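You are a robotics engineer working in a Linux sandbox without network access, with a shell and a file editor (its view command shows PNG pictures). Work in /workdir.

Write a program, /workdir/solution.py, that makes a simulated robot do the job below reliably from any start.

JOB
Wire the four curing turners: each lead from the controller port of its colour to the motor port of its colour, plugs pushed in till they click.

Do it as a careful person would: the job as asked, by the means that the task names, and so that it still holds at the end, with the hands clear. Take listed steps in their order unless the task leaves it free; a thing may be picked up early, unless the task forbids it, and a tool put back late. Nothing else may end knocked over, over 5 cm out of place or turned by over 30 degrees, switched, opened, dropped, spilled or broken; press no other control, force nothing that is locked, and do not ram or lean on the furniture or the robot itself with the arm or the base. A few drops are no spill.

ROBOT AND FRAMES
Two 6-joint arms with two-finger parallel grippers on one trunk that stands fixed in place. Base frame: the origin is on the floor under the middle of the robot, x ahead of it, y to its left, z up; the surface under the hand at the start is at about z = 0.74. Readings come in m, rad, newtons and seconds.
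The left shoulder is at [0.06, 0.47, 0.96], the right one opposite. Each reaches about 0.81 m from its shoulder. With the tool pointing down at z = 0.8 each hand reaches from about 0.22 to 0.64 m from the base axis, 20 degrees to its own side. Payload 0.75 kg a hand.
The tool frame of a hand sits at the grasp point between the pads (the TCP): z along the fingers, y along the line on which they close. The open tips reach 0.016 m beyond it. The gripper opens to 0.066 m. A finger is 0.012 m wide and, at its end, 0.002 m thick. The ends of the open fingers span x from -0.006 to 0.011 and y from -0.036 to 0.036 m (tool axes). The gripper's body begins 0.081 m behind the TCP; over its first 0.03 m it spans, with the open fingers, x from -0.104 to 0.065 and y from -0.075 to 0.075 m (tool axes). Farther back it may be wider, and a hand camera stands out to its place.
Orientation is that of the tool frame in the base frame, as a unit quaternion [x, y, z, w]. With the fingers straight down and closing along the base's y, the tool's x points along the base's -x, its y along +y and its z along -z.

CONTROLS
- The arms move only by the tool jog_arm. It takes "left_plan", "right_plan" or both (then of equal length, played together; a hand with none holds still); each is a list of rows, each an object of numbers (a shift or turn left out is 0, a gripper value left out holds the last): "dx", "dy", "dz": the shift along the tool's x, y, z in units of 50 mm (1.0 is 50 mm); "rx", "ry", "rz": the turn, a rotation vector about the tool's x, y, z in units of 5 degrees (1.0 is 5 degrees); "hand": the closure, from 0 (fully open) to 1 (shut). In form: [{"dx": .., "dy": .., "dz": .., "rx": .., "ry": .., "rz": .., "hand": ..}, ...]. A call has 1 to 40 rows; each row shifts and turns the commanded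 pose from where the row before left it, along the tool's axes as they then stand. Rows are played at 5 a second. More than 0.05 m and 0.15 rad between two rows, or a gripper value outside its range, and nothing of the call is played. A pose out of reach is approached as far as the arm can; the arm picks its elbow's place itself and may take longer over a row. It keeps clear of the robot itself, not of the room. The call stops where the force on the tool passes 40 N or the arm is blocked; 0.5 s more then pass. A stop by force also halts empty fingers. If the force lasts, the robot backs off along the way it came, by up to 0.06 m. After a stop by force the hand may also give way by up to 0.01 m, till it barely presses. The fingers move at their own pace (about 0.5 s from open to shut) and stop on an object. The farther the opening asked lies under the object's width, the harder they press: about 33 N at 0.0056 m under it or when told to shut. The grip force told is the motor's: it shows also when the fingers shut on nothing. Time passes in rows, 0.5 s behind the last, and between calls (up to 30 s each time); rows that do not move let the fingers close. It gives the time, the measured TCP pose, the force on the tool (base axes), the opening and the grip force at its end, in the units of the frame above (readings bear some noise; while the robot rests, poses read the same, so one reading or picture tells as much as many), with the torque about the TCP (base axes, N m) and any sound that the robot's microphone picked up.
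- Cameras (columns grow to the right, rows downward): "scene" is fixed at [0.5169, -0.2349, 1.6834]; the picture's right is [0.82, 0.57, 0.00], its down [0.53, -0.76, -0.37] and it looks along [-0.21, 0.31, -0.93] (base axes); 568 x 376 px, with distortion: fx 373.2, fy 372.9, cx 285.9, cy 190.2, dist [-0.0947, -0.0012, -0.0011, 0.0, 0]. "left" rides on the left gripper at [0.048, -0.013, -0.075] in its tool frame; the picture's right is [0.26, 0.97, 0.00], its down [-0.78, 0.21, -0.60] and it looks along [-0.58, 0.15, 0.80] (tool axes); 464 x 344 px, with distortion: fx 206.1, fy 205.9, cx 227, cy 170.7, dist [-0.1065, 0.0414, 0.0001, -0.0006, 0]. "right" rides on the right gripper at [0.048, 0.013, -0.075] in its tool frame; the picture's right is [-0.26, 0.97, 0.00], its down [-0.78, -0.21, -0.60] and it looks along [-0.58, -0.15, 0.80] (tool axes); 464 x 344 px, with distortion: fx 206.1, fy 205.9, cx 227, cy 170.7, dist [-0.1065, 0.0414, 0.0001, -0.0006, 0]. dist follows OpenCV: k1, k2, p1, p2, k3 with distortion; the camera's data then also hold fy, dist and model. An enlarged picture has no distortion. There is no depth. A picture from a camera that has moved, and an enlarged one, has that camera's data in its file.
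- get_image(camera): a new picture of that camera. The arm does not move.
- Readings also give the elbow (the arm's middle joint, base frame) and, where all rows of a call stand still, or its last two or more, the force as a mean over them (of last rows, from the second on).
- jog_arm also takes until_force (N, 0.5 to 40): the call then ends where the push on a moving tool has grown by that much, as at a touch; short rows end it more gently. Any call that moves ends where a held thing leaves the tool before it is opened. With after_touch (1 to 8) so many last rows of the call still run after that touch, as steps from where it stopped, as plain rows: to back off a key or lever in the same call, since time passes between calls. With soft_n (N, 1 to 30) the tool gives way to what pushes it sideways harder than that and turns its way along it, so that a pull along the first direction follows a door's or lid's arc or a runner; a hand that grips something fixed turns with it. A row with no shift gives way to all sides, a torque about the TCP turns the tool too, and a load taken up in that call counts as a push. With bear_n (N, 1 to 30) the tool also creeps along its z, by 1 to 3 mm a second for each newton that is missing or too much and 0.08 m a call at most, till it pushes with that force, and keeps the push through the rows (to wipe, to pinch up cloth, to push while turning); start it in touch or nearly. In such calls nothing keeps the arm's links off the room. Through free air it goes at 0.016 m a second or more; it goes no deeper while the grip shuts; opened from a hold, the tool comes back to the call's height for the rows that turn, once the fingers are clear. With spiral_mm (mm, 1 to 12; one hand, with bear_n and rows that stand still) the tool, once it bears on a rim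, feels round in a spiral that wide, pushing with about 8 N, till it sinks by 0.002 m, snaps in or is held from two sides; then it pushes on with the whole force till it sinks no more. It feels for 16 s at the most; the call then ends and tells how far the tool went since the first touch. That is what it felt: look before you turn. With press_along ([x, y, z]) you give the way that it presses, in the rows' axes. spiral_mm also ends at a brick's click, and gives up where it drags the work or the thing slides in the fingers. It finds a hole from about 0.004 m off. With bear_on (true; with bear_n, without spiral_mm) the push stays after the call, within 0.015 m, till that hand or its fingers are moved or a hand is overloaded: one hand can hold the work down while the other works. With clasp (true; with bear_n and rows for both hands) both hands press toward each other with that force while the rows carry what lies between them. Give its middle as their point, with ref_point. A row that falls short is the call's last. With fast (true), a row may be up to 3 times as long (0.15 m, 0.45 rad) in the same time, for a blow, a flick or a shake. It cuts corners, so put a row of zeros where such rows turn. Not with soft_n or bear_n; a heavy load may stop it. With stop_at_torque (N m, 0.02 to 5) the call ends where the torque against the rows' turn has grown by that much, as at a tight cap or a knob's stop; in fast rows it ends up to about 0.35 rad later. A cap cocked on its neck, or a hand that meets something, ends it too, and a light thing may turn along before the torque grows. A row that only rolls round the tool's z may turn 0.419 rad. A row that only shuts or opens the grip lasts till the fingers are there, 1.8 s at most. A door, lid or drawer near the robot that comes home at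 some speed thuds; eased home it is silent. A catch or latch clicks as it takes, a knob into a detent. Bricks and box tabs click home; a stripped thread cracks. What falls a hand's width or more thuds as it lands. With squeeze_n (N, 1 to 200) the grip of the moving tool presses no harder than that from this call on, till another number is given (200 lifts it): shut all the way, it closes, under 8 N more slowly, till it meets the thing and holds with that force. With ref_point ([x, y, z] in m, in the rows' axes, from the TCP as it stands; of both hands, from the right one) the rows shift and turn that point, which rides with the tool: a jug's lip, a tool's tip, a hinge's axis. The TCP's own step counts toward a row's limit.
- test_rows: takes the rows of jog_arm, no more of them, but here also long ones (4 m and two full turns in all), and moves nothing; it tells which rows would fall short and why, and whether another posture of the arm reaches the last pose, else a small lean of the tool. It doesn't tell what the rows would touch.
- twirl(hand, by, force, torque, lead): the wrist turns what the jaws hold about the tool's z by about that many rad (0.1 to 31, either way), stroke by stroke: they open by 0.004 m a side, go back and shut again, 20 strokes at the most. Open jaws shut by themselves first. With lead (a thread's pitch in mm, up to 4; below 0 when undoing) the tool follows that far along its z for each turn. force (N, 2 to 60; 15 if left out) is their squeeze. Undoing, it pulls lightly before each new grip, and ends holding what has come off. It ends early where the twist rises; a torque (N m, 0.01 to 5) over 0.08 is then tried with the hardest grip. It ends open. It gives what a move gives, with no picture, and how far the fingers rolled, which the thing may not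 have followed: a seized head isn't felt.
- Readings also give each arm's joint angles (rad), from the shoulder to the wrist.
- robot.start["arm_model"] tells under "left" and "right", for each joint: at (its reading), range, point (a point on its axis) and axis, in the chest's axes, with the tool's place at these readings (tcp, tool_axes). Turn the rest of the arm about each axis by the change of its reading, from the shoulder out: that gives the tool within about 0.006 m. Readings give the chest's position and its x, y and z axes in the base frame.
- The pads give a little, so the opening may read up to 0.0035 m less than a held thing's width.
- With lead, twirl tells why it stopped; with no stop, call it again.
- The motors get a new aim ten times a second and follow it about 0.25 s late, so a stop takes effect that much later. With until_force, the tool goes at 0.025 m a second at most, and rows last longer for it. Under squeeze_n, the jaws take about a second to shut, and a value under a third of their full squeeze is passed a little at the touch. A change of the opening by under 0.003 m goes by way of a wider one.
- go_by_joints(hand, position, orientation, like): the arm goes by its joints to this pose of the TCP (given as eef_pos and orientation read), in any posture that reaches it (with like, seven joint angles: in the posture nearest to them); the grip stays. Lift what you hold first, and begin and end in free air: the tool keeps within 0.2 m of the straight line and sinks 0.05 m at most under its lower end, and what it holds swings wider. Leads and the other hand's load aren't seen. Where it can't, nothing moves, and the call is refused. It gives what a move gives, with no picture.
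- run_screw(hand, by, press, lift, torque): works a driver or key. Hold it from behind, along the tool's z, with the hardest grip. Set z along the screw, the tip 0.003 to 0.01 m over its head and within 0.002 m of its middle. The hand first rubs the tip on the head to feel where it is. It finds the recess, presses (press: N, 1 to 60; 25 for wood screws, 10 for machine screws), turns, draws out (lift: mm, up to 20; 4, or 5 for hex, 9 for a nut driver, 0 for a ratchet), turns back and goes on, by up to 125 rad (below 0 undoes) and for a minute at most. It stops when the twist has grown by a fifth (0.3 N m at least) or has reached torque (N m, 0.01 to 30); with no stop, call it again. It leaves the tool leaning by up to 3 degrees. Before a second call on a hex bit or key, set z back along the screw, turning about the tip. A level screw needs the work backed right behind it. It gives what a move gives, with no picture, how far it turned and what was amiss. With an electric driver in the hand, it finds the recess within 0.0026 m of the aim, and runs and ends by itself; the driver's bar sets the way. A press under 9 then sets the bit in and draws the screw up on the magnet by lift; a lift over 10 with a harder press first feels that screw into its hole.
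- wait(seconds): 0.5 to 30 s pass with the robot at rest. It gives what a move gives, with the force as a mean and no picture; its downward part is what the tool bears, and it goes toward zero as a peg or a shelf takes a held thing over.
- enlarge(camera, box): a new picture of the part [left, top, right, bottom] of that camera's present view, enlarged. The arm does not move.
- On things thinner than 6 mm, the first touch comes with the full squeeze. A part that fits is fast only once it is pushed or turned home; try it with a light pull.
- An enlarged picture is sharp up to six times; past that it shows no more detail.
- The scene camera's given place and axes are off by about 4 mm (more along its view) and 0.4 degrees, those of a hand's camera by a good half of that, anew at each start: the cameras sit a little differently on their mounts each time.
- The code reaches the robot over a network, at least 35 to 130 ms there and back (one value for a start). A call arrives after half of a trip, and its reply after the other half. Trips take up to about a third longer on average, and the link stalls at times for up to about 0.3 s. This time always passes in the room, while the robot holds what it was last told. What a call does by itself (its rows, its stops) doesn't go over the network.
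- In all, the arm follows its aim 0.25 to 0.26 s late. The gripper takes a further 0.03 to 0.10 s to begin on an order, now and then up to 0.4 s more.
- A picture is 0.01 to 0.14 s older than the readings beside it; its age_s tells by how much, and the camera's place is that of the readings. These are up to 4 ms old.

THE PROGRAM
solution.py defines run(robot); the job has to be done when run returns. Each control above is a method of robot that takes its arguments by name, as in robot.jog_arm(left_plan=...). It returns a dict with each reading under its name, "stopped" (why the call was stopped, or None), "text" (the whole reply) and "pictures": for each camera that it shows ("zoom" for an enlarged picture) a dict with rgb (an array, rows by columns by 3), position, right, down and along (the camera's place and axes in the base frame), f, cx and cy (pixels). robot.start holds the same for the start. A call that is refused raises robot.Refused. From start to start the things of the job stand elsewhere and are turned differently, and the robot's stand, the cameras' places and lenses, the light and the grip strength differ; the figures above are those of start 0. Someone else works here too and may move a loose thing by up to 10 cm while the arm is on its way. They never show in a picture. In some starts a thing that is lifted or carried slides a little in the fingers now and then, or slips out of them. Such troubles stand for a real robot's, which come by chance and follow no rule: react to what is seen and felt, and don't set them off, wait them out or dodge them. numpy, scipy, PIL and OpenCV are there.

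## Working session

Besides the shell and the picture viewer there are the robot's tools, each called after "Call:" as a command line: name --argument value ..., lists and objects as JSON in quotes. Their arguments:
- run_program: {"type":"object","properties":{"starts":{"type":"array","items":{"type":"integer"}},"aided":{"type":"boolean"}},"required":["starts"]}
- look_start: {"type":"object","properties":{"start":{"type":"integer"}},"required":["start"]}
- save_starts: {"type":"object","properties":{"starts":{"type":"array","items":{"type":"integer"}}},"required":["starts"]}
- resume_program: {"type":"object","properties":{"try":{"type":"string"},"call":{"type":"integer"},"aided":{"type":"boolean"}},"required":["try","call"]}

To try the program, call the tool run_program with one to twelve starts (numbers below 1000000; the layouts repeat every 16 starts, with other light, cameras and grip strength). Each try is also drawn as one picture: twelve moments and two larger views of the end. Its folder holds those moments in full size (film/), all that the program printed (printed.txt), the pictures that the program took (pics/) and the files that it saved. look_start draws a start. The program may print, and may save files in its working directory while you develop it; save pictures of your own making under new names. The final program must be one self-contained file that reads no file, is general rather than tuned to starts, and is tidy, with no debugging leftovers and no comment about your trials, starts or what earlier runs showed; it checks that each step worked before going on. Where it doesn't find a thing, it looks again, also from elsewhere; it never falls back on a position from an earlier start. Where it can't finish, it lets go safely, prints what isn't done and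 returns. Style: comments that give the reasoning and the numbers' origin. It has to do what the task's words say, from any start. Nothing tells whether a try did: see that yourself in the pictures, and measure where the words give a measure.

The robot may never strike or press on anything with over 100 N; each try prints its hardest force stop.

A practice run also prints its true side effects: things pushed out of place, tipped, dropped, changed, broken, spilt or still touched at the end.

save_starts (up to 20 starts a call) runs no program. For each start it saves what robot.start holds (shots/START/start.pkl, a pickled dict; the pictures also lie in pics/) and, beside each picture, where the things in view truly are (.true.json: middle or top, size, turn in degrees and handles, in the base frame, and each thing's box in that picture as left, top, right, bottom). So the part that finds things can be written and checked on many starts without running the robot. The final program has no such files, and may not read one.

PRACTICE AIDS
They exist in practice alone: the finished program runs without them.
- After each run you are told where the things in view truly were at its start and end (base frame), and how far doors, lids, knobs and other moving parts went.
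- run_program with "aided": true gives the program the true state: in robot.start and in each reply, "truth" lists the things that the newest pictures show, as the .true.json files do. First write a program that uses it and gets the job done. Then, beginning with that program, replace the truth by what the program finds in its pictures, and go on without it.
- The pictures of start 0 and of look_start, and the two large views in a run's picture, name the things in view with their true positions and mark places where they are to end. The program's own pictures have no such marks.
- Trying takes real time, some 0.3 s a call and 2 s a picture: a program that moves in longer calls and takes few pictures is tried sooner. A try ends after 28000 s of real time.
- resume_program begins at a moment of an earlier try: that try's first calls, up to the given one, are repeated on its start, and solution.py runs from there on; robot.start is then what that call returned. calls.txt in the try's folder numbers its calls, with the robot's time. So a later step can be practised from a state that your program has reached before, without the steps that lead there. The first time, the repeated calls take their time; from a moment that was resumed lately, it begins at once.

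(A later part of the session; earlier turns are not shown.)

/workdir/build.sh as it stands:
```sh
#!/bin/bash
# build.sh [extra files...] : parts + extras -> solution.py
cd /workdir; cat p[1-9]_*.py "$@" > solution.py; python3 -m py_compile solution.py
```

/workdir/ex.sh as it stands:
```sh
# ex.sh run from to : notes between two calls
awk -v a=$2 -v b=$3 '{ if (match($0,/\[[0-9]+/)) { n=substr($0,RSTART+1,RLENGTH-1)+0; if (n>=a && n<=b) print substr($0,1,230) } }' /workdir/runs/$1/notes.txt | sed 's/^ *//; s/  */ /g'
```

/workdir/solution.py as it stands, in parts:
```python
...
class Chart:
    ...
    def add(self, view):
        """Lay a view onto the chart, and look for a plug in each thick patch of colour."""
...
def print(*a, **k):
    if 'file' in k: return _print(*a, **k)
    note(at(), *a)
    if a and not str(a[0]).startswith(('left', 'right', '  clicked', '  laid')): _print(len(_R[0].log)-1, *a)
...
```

Call:
run_program --starts '[118,128,129,130,131,132,133,134,135,137,139,143]' --aided true

```text
start 118: the program ran to its end; ended at 663 s after 460 calls; force stops 1, the hardest at 40 N; side effects: none; picture: runs/024_start118/film.png
truly, at the start (base frame, m): green lead middle [0.278, 0.116, 0.745]; green plug middle [0.374, 0.166, 0.747], turned -78.0 degrees; green plug middle [0.387, 0.103, 0.748], turned -84.0 degrees; blue lead middle [0.284, 0.041, 0.743]; blue plug middle [0.393, 0.041, 0.747], turned -107.0 degrees; blue plug middle [0.373, -0.022, 0.747], turned -107.0 degrees; yellow lead middle [0.292, -0.149, 0.743]; yellow plug middle [0.4, -0.134, 0.747], turned -100.0 degrees; yellow plug middle [0.389, -0.199, 0.747], turned -100.0 degrees; red lead middle [0.292, -0.346, 0.743]; red plug middle [0.398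, -0.319, 0.747], turned -93.0 degrees; red plug middle [0.394, -0.385, 0.747], turned -93.0 degrees
truly, at the end (base frame, m): green lead middle [0.364, -0.207, 0.763]; green plug middle [0.455, -0.095, 0.779], turned -90.0 degrees; green plug middle [0.455, -0.32, 0.78], turned -90.0 degrees; blue lead middle [0.353, -0.182, 0.758]; blue plug middle [0.455, -0.135, 0.78], turned -91.0 degrees; blue plug middle [0.455, -0.23, 0.78], turned -90.0 degrees; yellow lead middle [0.366, 0.058, 0.758]; yellow plug middle [0.454, 0.17, 0.78], turned -89.0 degrees; yellow plug middle [0.455, -0.055, 0.78], turned -90.0 degrees; red lead middle [0.353, 0.032, 0.759]; red plug middle [0.455, 0.08, 0.78], turned -90.0 degrees; red plug middle [0.455, -0.015, 0.78], turned -91.0 degrees
220   FAULT in line_up 0 of 2
221   the yellow plug is not lined up with its hole
222   the yellow plug slipped out of the fingers
242   FAULT in travel 4 of 7
243 ['heard: thud']
244   the yellow plug slipped out of the fingers
350   FAULT in line_up 0 of 2
351   the red plug is not lined up with its hole
352   the red plug slipped out of the fingers
372   FAULT in travel 3 of 12
373 ['heard: thud']
374   the red plug slipped out of the fingers
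460 all four leads are wired

start 128: the program ran to its end; ended at 824 s after 571 calls; force stops 0; side effects: none; picture: runs/024_start128/film.png
truly, at the start (base frame, m): green lead middle [0.37, 0.199, 0.744]; green plug middle [0.47, 0.241, 0.747], turned -85.0 degrees; green plug middle [0.476, 0.175, 0.747], turned -86.0 degrees; blue lead middle [0.341, 0.121, 0.744]; blue plug middle [0.45, 0.125, 0.748], turned -106.0 degrees; blue plug middle [0.432, 0.061, 0.747], turned -106.0 degrees; yellow lead middle [0.306, -0.048, 0.743]; yellow plug middle [0.413, -0.031, 0.747], turned -99.0 degrees; yellow plug middle [0.403, -0.097, 0.747], turned -99.0 degrees; red lead middle [0.296, -0.219, 0.743]; red plug middle [0.384, -0.155, 0.747], turned -72.0 degrees; red plug middle [0.405, -0.218, 0.747], turned -72.0 degrees
truly, at the end (base frame, m): green lead middle [0.414, -0.106, 0.763]; green plug middle [0.505, 0.005, 0.78], turned -90.0 degrees; green plug middle [0.505, -0.22, 0.78], turned -91.0 degrees; blue lead middle [0.408, -0.07, 0.757]; blue plug middle [0.505, -0.035, 0.78], turned -90.0 degrees; blue plug middle [0.505, -0.13, 0.78], turned -90.0 degrees; yellow lead middle [0.416, 0.158, 0.759]; yellow plug middle [0.504, 0.269, 0.78], turned -88.0 degrees; yellow plug middle [0.504, 0.045, 0.781], turned -89.0 degrees; red lead middle [0.403, 0.133, 0.759]; red plug middle [0.505, 0.18, 0.78], turned -90.0 degrees; red plug middle [0.505, 0.085, 0.78], turned -90.0 degrees
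95   FAULT in travel 5 of 9
96 ['heard: thud']
97   the blue plug slipped out of the fingers
118   FAULT in line_up 0 of 2
119   the blue plug is not lined up with its hole
120   the blue plug slipped out of the fingers
172 drew out blue 0.088 share 0.76
178   the blue plug is not where it was seen
202   the blue plug is not lined up with its hole
223   FAULT in travel 1 of 5
225   the blue plug slipped out of the fingers
275   lifting its lead clear
431   FAULT in line_up 1 of 2
432   the yellow plug is not lined up with its hole
433   the yellow plug slipped out of the fingers
571 all four leads are wired

start 129: the program ran to its end; ended at 780 s after 523 calls; force stops 0; side effects: none; picture: runs/024_start129/film.png
truly, at the start (base frame, m): green lead middle [0.311, 0.212, 0.743]; green plug middle [0.376, 0.299, 0.747], turned -55.0 degrees; green plug middle [0.415, 0.245, 0.747], turned -56.0 degrees; blue lead middle [0.304, 0.166, 0.745]; blue plug middle [0.412, 0.177, 0.748], turned -100.0 degrees; blue plug middle [0.399, 0.114, 0.747], turned -101.0 degrees; yellow lead middle [0.319, -0.041, 0.743]; yellow plug middle [0.417, 0.006, 0.747], turned -82.0 degrees; yellow plug middle [0.426, -0.059, 0.747], turned -82.0 degrees; red lead middle [0.311, -0.193, 0.743]; red plug middle [0.415, -0.162, 0.747], turned -91.0 degrees; red plug middle [0.414, -0.228, 0.747], turned -91.0 degrees
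truly, at the end (base frame, m): green lead middle [0.364, -0.108, 0.763]; green plug middle [0.455, 0.005, 0.78], turned -90.0 degrees; green plug middle [0.455, -0.22, 0.78], turned -90.0 degrees; blue lead middle [0.353, -0.083, 0.757]; blue plug middle [0.455, -0.035, 0.78], turned -90.0 degrees; blue plug middle [0.455, -0.13, 0.78], turned -90.0 degrees; yellow lead middle [0.366, 0.159, 0.757]; yellow plug middle [0.455, 0.27, 0.78], turned -90.0 degrees; yellow plug middle [0.455, 0.045, 0.78], turned -90.0 degrees; red lead middle [0.353, 0.134, 0.759]; red plug middle [0.455, 0.18, 0.78], turned -90.0 degrees; red plug middle [0.455, 0.085, 0.78], turned -90.0 degrees
207   FAULT in travel 5 of 13
209   the green plug slipped out of the fingers
305   FAULT in travel 2 of 13
308   the yellow plug slipped out of the fingers
327   FAULT in travel 5 of 13
330   the yellow plug slipped out of the fingers
381   FAULT in travel 3 of 12
382 ['heard: thud']
383   the yellow plug slipped out of the fingers
523 all four leads are wired

start 130: the program ran to its end; ended at 726 s after 521 calls; force stops 1, the hardest at 40 N; side effects: none; picture: runs/024_start130/film.png
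truly, at the start (base frame, m): green lead middle [0.302, 0.301, 0.743]; green plug middle [0.4, 0.348, 0.747], turned -82.0 degrees; green plug middle [0.409, 0.282, 0.747], turned -82.0 degrees; blue lead middle [0.282, 0.133, 0.743]; blue plug middle [0.389, 0.152, 0.747], turned -97.0 degrees; blue plug middle [0.381, 0.087, 0.747], turned -97.0 degrees; yellow lead middle [0.3, -0.073, 0.743]; yellow plug middle [0.379, -0.002, 0.747], turned -60.0 degrees; yellow plug middle [0.412, -0.059, 0.747], turned -60.0 degrees; red lead middle [0.249, -0.189, 0.743]; red plug middle [0.337, -0.125, 0.747], turned -72.0 degrees; red plug middle [0.358, -0.188, 0.747], turned -72.0 degrees
truly, at the end (base frame, m): green lead middle [0.363, -0.057, 0.763]; green plug middle [0.454, 0.055, 0.779], turned -90.0 degrees; green plug middle [0.455, -0.17, 0.78], turned -91.0 degrees; blue lead middle [0.353, -0.032, 0.757]; blue plug middle [0.455, 0.015, 0.78], turned -90.0 degrees; blue plug middle [0.455, -0.08, 0.78], turned -90.0 degrees; yellow lead middle [0.365, 0.211, 0.757]; yellow plug middle [0.455, 0.32, 0.78], turned -89.0 degrees; yellow plug middle [0.454, 0.095, 0.779], turned -90.0 degrees; red lead middle [0.353, 0.183, 0.758]; red plug middle [0.455, 0.23, 0.779], turned -90.0 degrees; red plug middle [0.455, 0.135, 0.78], turned -89.0 degrees
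77   FAULT in line_up 0 of 2
78   the blue plug is not lined up with its hole
79   the blue plug slipped out of the fingers
215   FAULT in line_up 1 of 2
216   the green plug is not lined up with its hole
217   the green plug slipped out of the fingers
274   no click from the green plug
327   FAULT in travel 5 of 7
328 ['heard: thud']
329   the yellow plug slipped out of the fingers
349   FAULT in travel 6 of 7
350 ['heard: thud']
351   the yellow plug slipped out of the fingers
521 all four leads are wired

start 131: the program ran to its end; ended at 675 s after 481 calls; force stops 0; side effects: none; picture: runs/024_start131/film.png
truly, at the start (base frame, m): green lead middle [0.351, 0.187, 0.743]; green plug middle [0.461, 0.189, 0.747], turned -103.0 degrees; green plug middle [0.44, 0.125, 0.747], turned -108.0 degrees; blue lead middle [0.331, 0.071, 0.743]; blue plug middle [0.435, 0.038, 0.747], turned -121.0 degrees; blue plug middle [0.399, -0.013, 0.747], turned -125.0 degrees; yellow lead middle [0.299, -0.152, 0.743]; yellow plug middle [0.38, -0.079, 0.747], turned -66.0 degrees; yellow plug middle [0.407, -0.139, 0.747], turned -66.0 degrees; red lead middle [0.266, -0.22, 0.744]; red plug middle [0.373, -0.198, 0.747], turned -96.0 degrees; red plug middle [0.366, -0.263, 0.747], turned -96.0 degrees
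truly, at the end (base frame, m): green lead middle [0.414, -0.158, 0.764]; green plug middle [0.505, -0.045, 0.78], turned -90.0 degrees; green plug middle [0.505, -0.27, 0.78], turned -90.0 degrees; blue lead middle [0.403, -0.128, 0.758]; blue plug middle [0.505, -0.085, 0.78], turned -90.0 degrees; blue plug middle [0.505, -0.18, 0.78], turned -90.0 degrees; yellow lead middle [0.416, 0.108, 0.758]; yellow plug middle [0.505, 0.22, 0.78], turned -90.0 degrees; yellow plug middle [0.505, -0.005, 0.78], turned -90.0 degrees; red lead middle [0.403, 0.083, 0.758]; red plug middle [0.505, 0.13, 0.779], turned -90.0 degrees; red plug middle [0.504, 0.035, 0.779], turned -90.0 degrees
80   FAULT in line_up 1 of 2
81   the blue plug is not lined up with its hole
82   the blue plug slipped out of the fingers
104   FAULT in line_up 0 of 2
105   the blue plug is not lined up with its hole
106   the blue plug slipped out of the fingers
320   FAULT in travel 11 of 14
321 ['heard: thud']
322   the yellow plug slipped out of the fingers
424   FAULT in travel 4 of 13
425 ['heard: thud']
426   the red plug slipped out of the fingers
481 all four leads are wired

start 132: the program ran to its end; ended at 729 s after 531 calls; force stops 1, the hardest at 40 N; side effects: none; picture: runs/024_start132/film.png
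truly, at the start (base frame, m): green lead middle [0.324, 0.243, 0.744]; green plug middle [0.411, 0.312, 0.747], turned -70.0 degrees; green plug middle [0.431, 0.248, 0.747], turned -69.0 degrees; blue lead middle [0.346, 0.147, 0.744]; blue plug middle [0.454, 0.162, 0.747], turned -99.0 degrees; blue plug middle [0.443, 0.097, 0.747], turned -100.0 degrees; yellow lead middle [0.319, 0.005, 0.743]; yellow plug middle [0.422, 0.04, 0.747], turned -89.0 degrees; yellow plug middle [0.423, -0.026, 0.747], turned -89.0 degrees; red lead middle [0.262, -0.112, 0.743]; red plug middle [0.37, -0.097, 0.747], turned -100.0 degrees; red plug middle [0.358, -0.162, 0.747], turned -100.0 degrees
truly, at the end (base frame, m): green lead middle [0.414, -0.058, 0.762]; green plug middle [0.505, 0.055, 0.78], turned -90.0 degrees; green plug middle [0.505, -0.17, 0.78], turned -90.0 degrees; blue lead middle [0.404, -0.034, 0.756]; blue plug middle [0.505, 0.015, 0.78], turned -90.0 degrees; blue plug middle [0.505, -0.08, 0.78], turned -90.0 degrees; yellow lead middle [0.416, 0.209, 0.757]; yellow plug middle [0.505, 0.32, 0.78], turned -90.0 degrees; yellow plug middle [0.505, 0.095, 0.779], turned -90.0 degrees; red lead middle [0.403, 0.184, 0.759]; red plug middle [0.505, 0.23, 0.78], turned -90.0 degrees; red plug middle [0.505, 0.135, 0.78], turned -90.0 degrees
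75   FAULT in travel 7 of 13
76 ['heard: thud']
76   it slipped out of the fingers
125   FAULT in travel 9 of 17
126 ['heard: thud']
127   the blue plug slipped out of the fingers
177   lifting its lead clear
255   FAULT in travel 10 of 13
256 ['heard: thud']
257   the green plug slipped out of the fingers
442   FAULT in line_up 0 of 2
443   the red plug is not lined up with its hole
444   the red plug slipped out of the fingers
531 all four leads are wired

start 133: the program ran to its end; ended at 747 s after 498 calls; force stops 0; side effects: none; picture: runs/024_start133/film.png
truly, at the start (base frame, m): green lead middle [0.342, 0.074, 0.743]; green plug middle [0.424, 0.14, 0.747], turned -62.0 degrees; green plug middle [0.455, 0.082, 0.747], turned -62.0 degrees; blue lead middle [0.302, -0.032, 0.743]; blue plug middle [0.396, 0.025, 0.747], turned -77.0 degrees; blue plug middle [0.411, -0.04, 0.747], turned -76.0 degrees; yellow lead middle [0.283, -0.13, 0.744]; yellow plug middle [0.39, -0.11, 0.748], turned -95.0 degrees; yellow plug middle [0.382, -0.174, 0.747], turned -98.0 degrees; red lead middle [0.356, -0.303, 0.743]; red plug middle [0.459, -0.267, 0.747], turned -88.0 degrees; red plug middle [0.461, -0.333, 0.747], turned -88.0 degrees
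truly, at the end (base frame, m): green lead middle [0.414, -0.203, 0.762]; green plug middle [0.505, -0.095, 0.779], turned -90.0 degrees; green plug middle [0.505, -0.32, 0.78], turned -90.0 degrees; blue lead middle [0.404, -0.178, 0.757]; blue plug middle [0.505, -0.135, 0.78], turned -90.0 degrees; blue plug middle [0.505, -0.23, 0.78], turned -90.0 degrees; yellow lead middle [0.415, 0.06, 0.758]; yellow plug middle [0.505, 0.17, 0.78], turned -89.0 degrees; yellow plug middle [0.505, -0.055, 0.78], turned -91.0 degrees; red lead middle [0.403, 0.035, 0.758]; red plug middle [0.505, 0.08, 0.78], turned -90.0 degrees; red plug middle [0.505, -0.015, 0.78], turned -90.0 degrees
77   FAULT in line_up 0 of 2
78   the blue plug is not lined up with its hole
79   the blue plug slipped out of the fingers
163   the green plug is not lined up with its hole
164   FAULT in travel 6 of 12
165 ['heard: thud']
165   it slipped out of the fingers
294   FAULT in travel 2 of 15
295 ['heard: thud']
296   the yellow plug slipped out of the fingers
329   no click from the yellow plug
333   the yellow plug is not lined up with its hole
357   FAULT in travel 7 of 8
358 ['heard: thud']
359   the yellow plug slipped out of the fingers
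498 all four leads are wired

start 134: the program ran to its end; ended at 876 s after 536 calls; force stops 0; side effects: none; picture: runs/024_start134/film.png
truly, at the start (base frame, m): green lead middle [0.278, 0.116, 0.745]; green plug middle [0.374, 0.166, 0.747], turned -78.0 degrees; green plug middle [0.387, 0.103, 0.748], turned -84.0 degrees; blue lead middle [0.284, 0.041, 0.743]; blue plug middle [0.393, 0.04, 0.747], turned -107.0 degrees; blue plug middle [0.373, -0.022, 0.747], turned -107.0 degrees; yellow lead middle [0.292, -0.149, 0.743]; yellow plug middle [0.4, -0.134, 0.747], turned -100.0 degrees; yellow plug middle [0.389, -0.199, 0.747], turned -100.0 degrees; red lead middle [0.292, -0.346, 0.743]; red plug middle [0.398, -0.319, 0.747], turned -93.0 degrees; red plug middle [0.394, -0.385, 0.747], turned -93.0 degrees
truly, at the end (base frame, m): green lead middle [0.363, -0.21, 0.764]; green plug middle [0.455, -0.095, 0.78], turned -89.0 degrees; green plug middle [0.455, -0.32, 0.78], turned -90.0 degrees; blue lead middle [0.353, -0.177, 0.758]; blue plug middle [0.455, -0.135, 0.78], turned -90.0 degrees; blue plug middle [0.454, -0.23, 0.78], turned -91.0 degrees; yellow lead middle [0.366, 0.059, 0.758]; yellow plug middle [0.455, 0.17, 0.78], turned -89.0 degrees; yellow plug middle [0.455, -0.055, 0.78], turned -90.0 degrees; red lead middle [0.353, 0.027, 0.759]; red plug middle [0.455, 0.08, 0.78], turned -90.0 degrees; red plug middle [0.454, -0.015, 0.781], turned -89.0 degrees
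104   FAULT in travel 9 of 16
105 ['heard: thud']
106   the blue plug slipped out of the fingers
153   a finger stopped 13 mm above the table
175   the green plug is not lined up with its hole
308   FAULT in travel 5 of 12
309 ['heard: thud']
310   the yellow plug slipped out of the fingers
361   FAULT in travel 19 of 36
363   the red plug slipped out of the fingers
374   the red plug is not where it was seen
389 drew out red 0.124 share 1.00
395   the red plug is not where it was seen
434   FAULT in travel 8 of 12
435 ['heard: thud']
436   the red plug slipped out of the fingers
487 drew out red 0.036000000000000004 share 0.76
536 all four leads are wired

start 135: the program ran to its end; ended at 696 s after 473 calls; force stops 0; side effects: none; picture: runs/024_start135/film.png
truly, at the start (base frame, m): green lead middle [0.336, 0.237, 0.743]; green plug middle [0.44, 0.204, 0.747], turned -125.0 degrees; green plug middle [0.402, 0.15, 0.747], turned -125.0 degrees; blue lead middle [0.325, 0.044, 0.743]; blue plug middle [0.434, 0.037, 0.747], turned -111.0 degrees; blue plug middle [0.41, -0.024, 0.747], turned -111.0 degrees; yellow lead middle [0.313, -0.149, 0.743]; yellow plug middle [0.404, -0.098, 0.747], turned -70.0 degrees; yellow plug middle [0.426, -0.16, 0.747], turned -70.0 degrees; red lead middle [0.274, -0.248, 0.743]; red plug middle [0.374, -0.203, 0.747], turned -83.0 degrees; red plug middle [0.381, -0.268, 0.747], turned -83.0 degrees
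truly, at the end (base frame, m): green lead middle [0.414, -0.157, 0.764]; green plug middle [0.505, -0.045, 0.78], turned -90.0 degrees; green plug middle [0.505, -0.27, 0.78], turned -90.0 degrees; blue lead middle [0.403, -0.13, 0.758]; blue plug middle [0.505, -0.085, 0.78], turned -90.0 degrees; blue plug middle [0.505, -0.18, 0.78], turned -90.0 degrees; yellow lead middle [0.415, 0.111, 0.758]; yellow plug middle [0.505, 0.22, 0.78], turned -89.0 degrees; yellow plug middle [0.505, -0.005, 0.78], turned -90.0 degrees; red lead middle [0.403, 0.083, 0.759]; red plug middle [0.505, 0.13, 0.78], turned -90.0 degrees; red plug middle [0.505, 0.035, 0.78], turned -90.0 degrees
34   FAULT in travel 4 of 36
35 ['heard: thud']
35   it slipped out of the fingers
153   FAULT in travel 3 of 16
154 ['heard: thud']
154   it slipped out of the fingers
306   FAULT in travel 1 of 12
307 ['heard: thud']
308   the yellow plug slipped out of the fingers
414   FAULT in line_up 0 of 2
415   the red plug is not lined up with its hole
416   the red plug slipped out of the fingers
473 all four leads are wired

start 137: the program ran to its end; ended at 752 s after 522 calls; force stops 3, the hardest at 40 N; side effects: none; picture: runs/024_start137/film.png
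truly, at the start (base frame, m): green lead middle [0.378, 0.209, 0.743]; green plug middle [0.457, 0.284, 0.747], turned -65.0 degrees; green plug middle [0.485, 0.224, 0.747], turned -65.0 degrees; blue lead middle [0.291, 0.037, 0.743]; blue plug middle [0.371, 0.112, 0.747], turned -64.0 degrees; blue plug middle [0.399, 0.052, 0.747], turned -64.0 degrees; yellow lead middle [0.367, -0.01, 0.746]; yellow plug middle [0.472, 0.031, 0.747], turned -88.0 degrees; yellow plug middle [0.474, -0.035, 0.747], turned -88.0 degrees; red lead middle [0.374, -0.256, 0.743]; red plug middle [0.471, -0.208, 0.747], turned -81.0 degrees; red plug middle [0.481, -0.273, 0.747], turned -81.0 degrees
truly, at the end (base frame, m): green lead middle [0.414, -0.108, 0.763]; green plug middle [0.505, 0.005, 0.78], turned -90.0 degrees; green plug middle [0.505, -0.22, 0.78], turned -91.0 degrees; blue lead middle [0.403, -0.084, 0.758]; blue plug middle [0.504, -0.035, 0.779], turned -90.0 degrees; blue plug middle [0.505, -0.13, 0.78], turned -90.0 degrees; yellow lead middle [0.413, 0.157, 0.759]; yellow plug middle [0.505, 0.27, 0.78], turned -89.0 degrees; yellow plug middle [0.505, 0.045, 0.78], turned -89.0 degrees; red lead middle [0.403, 0.134, 0.759]; red plug middle [0.505, 0.18, 0.78], turned -90.0 degrees; red plug middle [0.504, 0.085, 0.779], turned -89.0 degrees
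33   FAULT in travel 22 of 34
34 ['heard: thud']
34   it slipped out of the fingers
50   FAULT in travel 24 of 37
51 ['heard: thud']
52   it slipped out of the fingers
174   FAULT in travel 17 of 22
175 ['heard: thud']
175   it slipped out of the fingers
238   no click from the green plug
251   no click from the green plug
265   no click from the green plug
338   FAULT in travel 12 of 14
339 ['heard: thud']
341   the yellow plug slipped out of the fingers
510 the blue plug stands out of the controller by 1.5 mm
522 all four leads are wired

start 139: the program ran to its end; ended at 704 s after 496 calls; force stops 0; side effects: none; picture: runs/024_start139/film.png
truly, at the start (base frame, m): green lead middle [0.337, 0.224, 0.743]; green plug middle [0.406, 0.309, 0.747], turned -56.0 degrees; green plug middle [0.442, 0.254, 0.747], turned -56.0 degrees; blue lead middle [0.346, 0.052, 0.743]; blue plug middle [0.419, 0.134, 0.747], turned -60.0 degrees; blue plug middle [0.452, 0.077, 0.747], turned -61.0 degrees; yellow lead middle [0.34, -0.026, 0.744]; yellow plug middle [0.438, 0.023, 0.748], turned -81.0 degrees; yellow plug middle [0.447, -0.043, 0.747], turned -82.0 degrees; red lead middle [0.362, -0.248, 0.743]; red plug middle [0.431, -0.164, 0.747], turned -57.0 degrees; red plug middle [0.467, -0.219, 0.747], turned -57.0 degrees
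truly, at the end (base frame, m): green lead middle [0.414, -0.057, 0.762]; green plug middle [0.504, 0.055, 0.779], turned -90.0 degrees; green plug middle [0.505, -0.17, 0.78], turned -90.0 degrees; blue lead middle [0.403, -0.033, 0.757]; blue plug middle [0.505, 0.015, 0.78], turned -90.0 degrees; blue plug middle [0.505, -0.08, 0.78], turned -90.0 degrees; yellow lead middle [0.416, 0.208, 0.758]; yellow plug middle [0.505, 0.32, 0.78], turned -89.0 degrees; yellow plug middle [0.505, 0.095, 0.78], turned -90.0 degrees; red lead middle [0.403, 0.184, 0.758]; red plug middle [0.505, 0.23, 0.78], turned -90.0 degrees; red plug middle [0.505, 0.135, 0.78], turned -90.0 degrees
76   FAULT in travel 10 of 16
77 ['heard: thud']
78   the blue plug slipped out of the fingers
210   FAULT in line_up 1 of 2
211   the green plug is not lined up with its hole
212   the green plug slipped out of the fingers
386   FAULT in travel 5 of 15
387 ['heard: thud']
389   the red plug slipped out of the fingers
409   FAULT in travel 5 of 12
410 ['heard: thud']
411   the red plug slipped out of the fingers
496 all four leads are wired

start 143: the program ran to its end; ended at 711 s after 484 calls; force stops 0; side effects: none; picture: runs/024_start143/film.png
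truly, at the start (base frame, m): green lead middle [0.295, 0.231, 0.745]; green plug middle [0.404, 0.255, 0.747], turned -94.0 degrees; green plug middle [0.393, 0.191, 0.747], turned -96.0 degrees; blue lead middle [0.293, 0.12, 0.744]; blue plug middle [0.402, 0.111, 0.747], turned -114.0 degrees; blue plug middle [0.377, 0.049, 0.747], turned -112.0 degrees; yellow lead middle [0.365, -0.006, 0.75]; yellow plug middle [0.465, 0.037, 0.747], turned -84.0 degrees; yellow plug middle [0.473, -0.028, 0.747], turned -84.0 degrees; red lead middle [0.356, -0.053, 0.743]; red plug middle [0.464, -0.072, 0.747], turned -118.0 degrees; red plug middle [0.433, -0.13, 0.747], turned -118.0 degrees
truly, at the end (base frame, m): green lead middle [0.415, -0.107, 0.762]; green plug middle [0.505, 0.005, 0.78], turned -90.0 degrees; green plug middle [0.505, -0.22, 0.78], turned -90.0 degrees; blue lead middle [0.404, -0.08, 0.757]; blue plug middle [0.505, -0.035, 0.78], turned -90.0 degrees; blue plug middle [0.505, -0.13, 0.78], turned -90.0 degrees; yellow lead middle [0.414, 0.159, 0.763]; yellow plug middle [0.504, 0.27, 0.78], turned -90.0 degrees; yellow plug middle [0.505, 0.045, 0.78], turned -90.0 degrees; red lead middle [0.403, 0.133, 0.76]; red plug middle [0.505, 0.18, 0.78], turned -90.0 degrees; red plug middle [0.505, 0.085, 0.78], turned -89.0 degrees
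73   a finger stopped 8 mm above the table
150   lifting its lead clear
153   FAULT in travel 1 of 2
154 ['heard: thud']
154   it slipped out of the fingers
222   FAULT in travel 12 of 14
223 ['heard: thud']
224   the green plug slipped out of the fingers
246   FAULT in line_up 0 of 2
247   the green plug is not lined up with its hole
248   the green plug slipped out of the fingers
298   FAULT in travel 7 of 25
299 ['heard: thud']
299   it slipped out of the fingers
484 all four leads are wired
```

```bash
cd /workdir && ./build.sh && wc -l solution.py && (python3 -m pyflakes solution.py 2>&1 | head) ; python3 - <<'E'
import ast,re,collections
src=open('/workdir/solution.py').read()
t=ast.parse(src)
names=collections.Counter(re.findall(r'[A-Za-z_]\w*',src))
defs=set()
for n in ast.walk(t):
    if isinstance(n,(ast.FunctionDef,ast.ClassDef)): defs.add(n.name)
    if isinstance(n,ast.Name) and isinstance(n.ctx,ast.Store): defs.add(n.id)
    if isinstance(n,ast.Attribute) and isinstance(n.ctx,ast.Store): defs.add(n.attr)
    if isinstance(n,ast.arg): defs.add(n.arg)
    if isinstance(n,ast.alias): defs.add(n.asname or n.name)
print('used once:',[d for d in defs if names[d]<2])
# unused locals/args per function
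for f in ast.walk(t):
    if isinstance(f,ast.FunctionDef):
        st={n.id for n in ast.walk(f) if isinstance(n,ast.Name) and isinstance(n.ctx,ast.Store)}|{a.arg for a in f.args.args}
        ld={n.id for n in ast.walk(f) if isinstance(n,ast.Name) and isinstance(n.ctx,ast.Load)}
        if st-ld-{'_','self'}: print(f.name,st-ld-{'_','self'})
print('long:',[i+1 for i,l in enumerate(src.splitlines()) if len(l)>120])
for i,l in enumerate(src.splitlines()):
    if re.search(r'trial|\btry\b|tried|\brun\b|runs|start|earlier|debug|TODO|open\(|truth|layout',l,re.I) and ('#' in l or '"""' in l or 'open(' in l or 'truth' in l): print(i+1,l.strip())
E
grep -n -B3 -A2 '^# -----' solution.py | head -90
```

```text
1763 solution.py
python3.13: No module named pyflakes
used once: []
long: []
402 # A lead mirrored in the brass can run into a label and spoil its outline.
458 # The boot's far end runs into the cable and shows no edge.
878 # Only the boot tells its front from its back, so the best guess that points the other way is tried too.
974 # It may run on behind another cable for some centimetres.
1031 # 28 mm apart: the body, the rack the fingers run on, their middle and their tips.
1118 """This arm's cheapest grasp of a plug, or None; the places of earlier misses are shunned."""
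1187 # A joint that turns round can pass for a touch, so a stop too high up is tried again.
1543 """Where a lead that has lain there from the start may be hooked into a wired one, or None."""
36-LYING_Z = TABLE_Z + BODY[2] / 2
37-
38-
39:# ---------------------------------------------------------------- geometry
40-
41-def unit(vector):
--
93-    return frame(position, turn @ np.diag([-1.0, 1.0, -1.0]))
94-
95-
96:# ---------------------------------------------------------------- pictures
97-
98-# Hue and its tolerance (degrees) and the least saturation, once the table is balanced to white.
--
270-    return base, normals * np.sign(np.sum(normals * away, axis=1))[:, None]
271-
272-
273:# ---------------------------------------------------------------- ports
274-
275-def label_outline():
--
415-    return {name: pose for name, (pose, _) in ports.items()}
416-
417-
418:# ---------------------------------------------------------------- plugs
419-
420-def plug_parts():
--
494-    reaches = [max(1.5, size * MM * scale) for size in (3, 2, 1.2, 0.7, 0.5)]
495-    return fit_pose(view, measure, pose, prior, spread, reaches)
496-
497:# ---------------------------------------------------------------- arms
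498-
499-# From the arm's model: the left shoulder, the wrist's centre and the length of upper arm and forearm.
--
705-        arm.note(reply)
706-
707-
708:# ---------------------------------------------------------------- survey
709-
710-Sighting = namedtuple('Sighting', 'arm read name rays')
--
799-    return ports
800-
801-
802:# ---------------------------------------------------------------- the rig and the table
803-
804-# The chart's cells are 1 mm; it spans the table before the ports and to the right of the rig.
--
1019-            pose = options[int(np.argmax(cover))] @ frame([-4 * MM, 0, 0])
1020-            frames.append((pose, not lost))
1021-        return [(4 * MM * (i + 1), pose) for i, (pose, seen) in enumerate(frames) if seen]
1022:# ---------------------------------------------------------------- taking hold
1023-
1024-# Leaning, the hand keeps its body off the rig and its wrist nearer to the shoulder.
--
1346-    let_go(arm, 0.028)
1347-
1348-
1349:# ---------------------------------------------------------------- plugging in
1350-
1351-# A plug meets its catch 5 mm from home and passes it at 14 N; one that is caught stands out by 3 mm at the most.
--
1487-    else:
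1488-        leave_plug(arm)
1489-    return caught
1490:# ---------------------------------------------------------------- the job
1491-
1492-# A lead's ends can lie this far apart before its stiff cable pulls hard.
```

View /workdir/runs/024_start137/film.png

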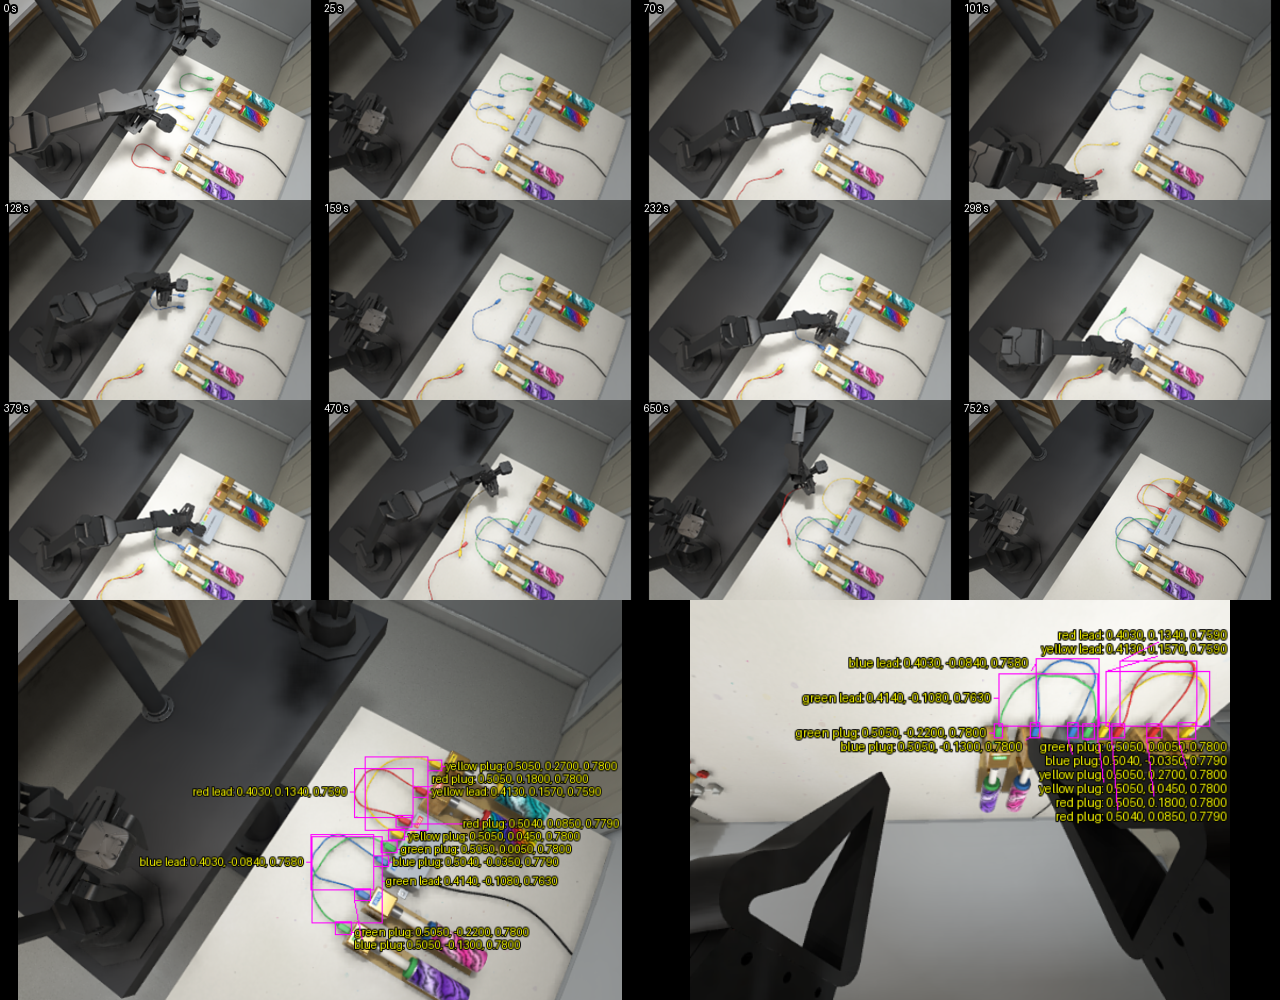

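```bash
cd /workdir && bash ex.sh 024_start137 215 300; echo; bash ex.sh 024_start137 480 530; echo; bash ex.sh 024_start130 260 300
```

```text
[215 p65] chart g -190,-30,-0 h83 1.00
[215 p65] grasp planned 0.0 cable 0.0 share 0.99 at 341,-6,746 h82 -> 0.0 cable 0.0 open 0.028 roll 0 at 334,-7,747 h84
[219 p65] feel_down above -2.8 off [-0.2 1.5]
[222 p66] in hand [ 0.4 -1.4 1. ] pitch 1 fit True share 0.96 width 0.0138
[223 p66] pick [ 0.4 -1.4 1. ] pitch 1 fit True width 0.0138
[227 p67] sight plug 0.98 moved [ 0.2 -0.1 -0.3] 1 port 0.52 0.67 moved [-0.1 -2.5 -3.6] tip [-37.7 0.8 -1.1] [24. 1. -0.]
[229 p68] sight plug 1.00 moved [ 0.2 -0.1 -0.2] -0 port 0.50 0.60 moved [0.3 0. 0.3] tip [-22.4 -0.8 -0.6] [24. -0. -0.]
[231 p69] sight plug 1.00 moved [-0. 0. 0.] 0 port 0.55 0.52 moved [0.1 0.4 0.1] tip [-12. 1.5 -0.6] [24. 0. -0.]
[234 p69] before push [-2.9 -0.5 0.1] [24. -0. 0.] stretch 0.529 [-9.1 -8.7 3.8]
[237] ['the right tool went since the first touch: [0.0039, -0.0018, 0.0033]']
[238] ['stopped in row 4 (right hand): the force on the tool passed its limit at 40 N (the readings are from after the']
[238 p69] after push [ 2.4 5.5 -2.3] [23. 5. 4.] [ 7.3 6.5 -1.2] 0.0139 calls ..s. False
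[238 p69] no click from the green plug
[242 p70] sight plug 1.00 moved [-2.3 -0. -1. ] -14 port 0.52 0.66 moved [ 0.6 -0.4 1.3] tip [-39.1 -4.3 11.9] [ 21. -15. -3.]
[244 p71] sight plug 1.00 moved [-0. -0.1 -0. ] 1 port 0.66 0.68 moved [-1.4 0.4 -3.6] tip [-20.8 2.2 7.3] [21. 1. -0.]
[246 p72] sight plug 0.96 moved [-0. 0. 0.1] 0 port 0.59 0.46 moved [ 0.4 -0. -0.1] tip [-13.3 1.3 -1. ] [21. 1. -0.]
[248 p72] before push [-3.3 0.3 0.4] [21. 0. 0.] stretch 0.566 [-11.3 -12.6 2.5]
[251] ['the right tool went since the first touch: [-0.001, 0.0003, 0.0006]', 'stopped in row 3 (right hand): the force on the tool passed its limit at 40 N (the readings are from after the']
[251 p72] after push [-0.3 -0.6 -1.4] [17. 3. 1.] [6.6 6.8 3.3] 0.0139 calls ..s False
[251 p72] no click from the green plug
[255 p73] sight plug 1.00 moved [-0.1 0. -0. ] -1 port 0.73 0.81 moved [0.3 0.3 0.6] tip [-39.8 2.4 13.1] [25. -2. 1.]
[257 p74] sight plug 0.98 moved [ 0.1 -0.1 -0.1] 1 port 0.55 0.57 moved [-0.5 -0.4 -0.5] tip [-20.8 -0.8 1. ] [24. 1. -0.]
[259 p75] sight plug 0.96 moved [ 0.4 -0.2 -0.6] -2 port 0.55 0.47 moved [ 0.4 0. -0.2] tip [-11.8 1.2 -0.8] [24. -1. -0.]
[262 p75] before push [-2.7 -0.1 -0.2] [24. -0. 0.] stretch 0.564 [-11.8 -10.2 3.3]
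[265] ['the right tool went since the first touch: [-0.0021, 0.0025, -0.0028]', 'stopped in row 3 (right hand): the force on the tool passed its limit at 40 N (the readings are from after the']
[265 p75] after push [-3.2 5. -4.1] [21. 3. 0.] [ 5.2 6.1 -0.9] 0.0138 calls ..s False
[265 p75] no click from the green plug
[271 p75] feel_down above -4.8 off [-0.1 -0.7]
[273 p75] laid down at -130,-95,0 h25
[277 p78] chart g -134,-97,0 h28 1.00; y -133,-331,-1 h70 0.99; r -126,-356,-0 h63 0.96; r -130,-678,-1 h-62 1.00; y -89,-627,-1 h-45 1.00
[277 p78] right hand takes the green plug to the controller
[279 p79] chart g -130,-94,-1 h28 1.00
[279 p79] grasp planned 0.0 cable 0.0 share 1.00 at 391,-70,747 h28 -> 0.0 cable 0.0 open 0.028 roll 0 at 392,-69,746 h28
[283 p79] feel_down above -1.5 off [-1.5 -1. ]
[286 p80] in hand [ 0.2 -1.4 0.9] pitch 1 fit True share 1.00 width 0.0138
[287 p80] pick [ 0.2 -1.4 0.9] pitch 1 fit True width 0.0138
[291 p81] sight plug 1.00 moved [ 0.4 -0.1 -0.4] -0 port 0.43 0.64 moved [ 0.1 -2.5 -3.5] tip [-36.4 -1.6 -2.5] [24. -0. -0.]
[293 p82] sight plug 0.98 moved [-0. -0. 0.1] 0 port 0.50 0.61 moved [ 0. 0.1 -0.3] tip [-22.7 0.1 -0.4] [24. 0. -0.]
[295 p83] sight plug 1.00 moved [ 0.1 -0.1 -0.2] -0 port 0.48 0.56 moved [-0. -0.1 -0. ] tip [-12.4 -0.8 0.1] [24. 0. -1.]
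[297 p83] before push [-3.8 0.1 -0.4] [24. -0. 0.] stretch 0.533 [-9. -9.9 2.9]
[300] ['heard: snap']

[480 p129] sight plug 0.98 moved [ 0.2 0.1 -0.3] 0 port 0.64 0.36 moved [-0.1 -0.7 -0.1] tip [-38.7 5.2 -5.9] [1. 0. 0.]
[482 p130] sight plug 1.00 moved [-0.1 -0. 0.1] 0 port 0.73 0.46 moved [ 0. 0.3 -0.1] tip [-22.3 -0.1 -0.9] [0. 0. 0.]
[484 p131] sight plug 1.00 moved [-0.2 -0.1 0.2] 1 port 0.73 0.41 moved [ 0.2 -0.3 0.4] tip [-11.4 -0.5 -0.1] [0. 1. 0.]
[486 p131] before push [-4.4 -0.2 -0.2] [-0. 1. -0.] stretch 0.523 [-10.5 8.8 2. ]
[489] ['heard: snap']
[490 p131] after push [ 9.7 -0.3 -0.4] [0. 1. 0.] [ 1.8 -4.3 5.7] 0.0141 calls ..!. True
[492 p131] clicked into the controller
[495 p132] inspect left ('green', 'controller') 0.3 label 1.00 plug 0.96
[497 p133] inspect left ('yellow', 'controller') 0.4 label 1.00 plug 0.99
[499 p134] inspect left ('red', 'controller') 0.7 label 1.00 plug 0.99
[501 p135] inspect left ('red', 'motor') -0.1 label 0.93 plug 0.97
[503 p136] inspect left ('yellow', 'motor') 0.2 label 0.86 plug 0.95
[506 p137] inspect right ('green', 'motor') 0.3 label 1.00 plug 0.97
[508 p138] inspect right ('blue', 'motor') 0.3 label 1.00 plug 0.96
[510 p139] inspect right ('blue', 'controller') 1.5 label 1.00 plug 1.00
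[510 p139] the blue plug stands out of the controller by 1.5 mm
[521 p140] inspect right ('blue', 'controller') 0.9 label 1.00 plug 0.99
[522 p140] all four leads are wired

[263 p74] sight plug 0.95 moved [ 0.3 0. -0.2] 1 port 0.64 0.40 moved [0.4 0.5 0.3] tip [-38. 3.7 -6.2] [1. 1. 1.]
[265 p75] sight plug 0.98 moved [-0.4 -0.1 0.5] 1 port 0.73 0.49 moved [ 0.1 0.1 -0.2] tip [-22.4 -0.5 0.1] [0. 2. 0.]
[267 p76] sight plug 0.91 moved [ 0.1 0. -0.1] -0 port 0.70 0.49 moved [-0. 0.1 -0.2] tip [-9.9 0. 1.4] [0. 1. 0.]
[270 p76] before push [-2.2 -1.1 0.7] [-0. 1. -0.] stretch 0.512 [-7.3 9.7 2.1]
[273] ['the left tool went since the first touch: [0.0019, 0.0004, -0.0052]']
[274] ['stopped in row 7 (left hand): the force on the tool passed its limit at 40 N (the readings are from after the ']
[274 p76] after push [ 1.4 -3.5 -6.5] [ 0. 3. -2.] [ 0.5 -1.1 -0.1] 0.0143 calls ..s. False
[274 p76] no click from the green plug
[278 p77] sight plug 1.00 moved [-1.4 0.2 0.3] -9 port 0.68 0.59 moved [ 0. -0.2 0.3] tip [-42.1 0.8 9.5] [-0. -9. 1.]
[280 p78] sight plug 1.00 moved [ 0.1 0. -0.1] 0 port 0.73 0.52 moved [-0. 0.6 -0.2] tip [-20.1 -0.4 3.9] [-0. -0. 0.]
[282 p79] sight plug 1.00 moved [-0.3 -0.1 0.4] 1 port 0.77 0.44 moved [ 0.5 -0.1 0. ] tip [-12.8 -1.9 0.2] [0. 1. 0.]
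[285 p79] before push [-0.6 0.4 -0.1] [-0. 1. 0.] stretch 0.528 [-7.7 8.6 1.9]
[288] ['heard: snap']
[289 p79] after push [ 8.6 0.2 -0.3] [0. 1. 0.] [ 0.2 -4.6 4.9] 0.0143 calls ..!. True
[291 p79] clicked into the controller
[295 p82] chart r -119,-404,-2 h112 1.00; r 92,-662,-1 h-33 1.00; y -190,-362,-1 h90 1.00; y -103,-665,-1 h-46 1.00
[295 p82] right hand takes the yellow plug to the motor
[297 p83] chart r -114,-401,1 h112 1.00; y -184,-360,1 h91 1.00
[297 p83] grasp planned 0.0 cable 0.0 share 1.00 at 277,-287,746 h90 -> 0.0 cable 0.0 open 0.028 roll 0 at 283,-288,748 h90
```

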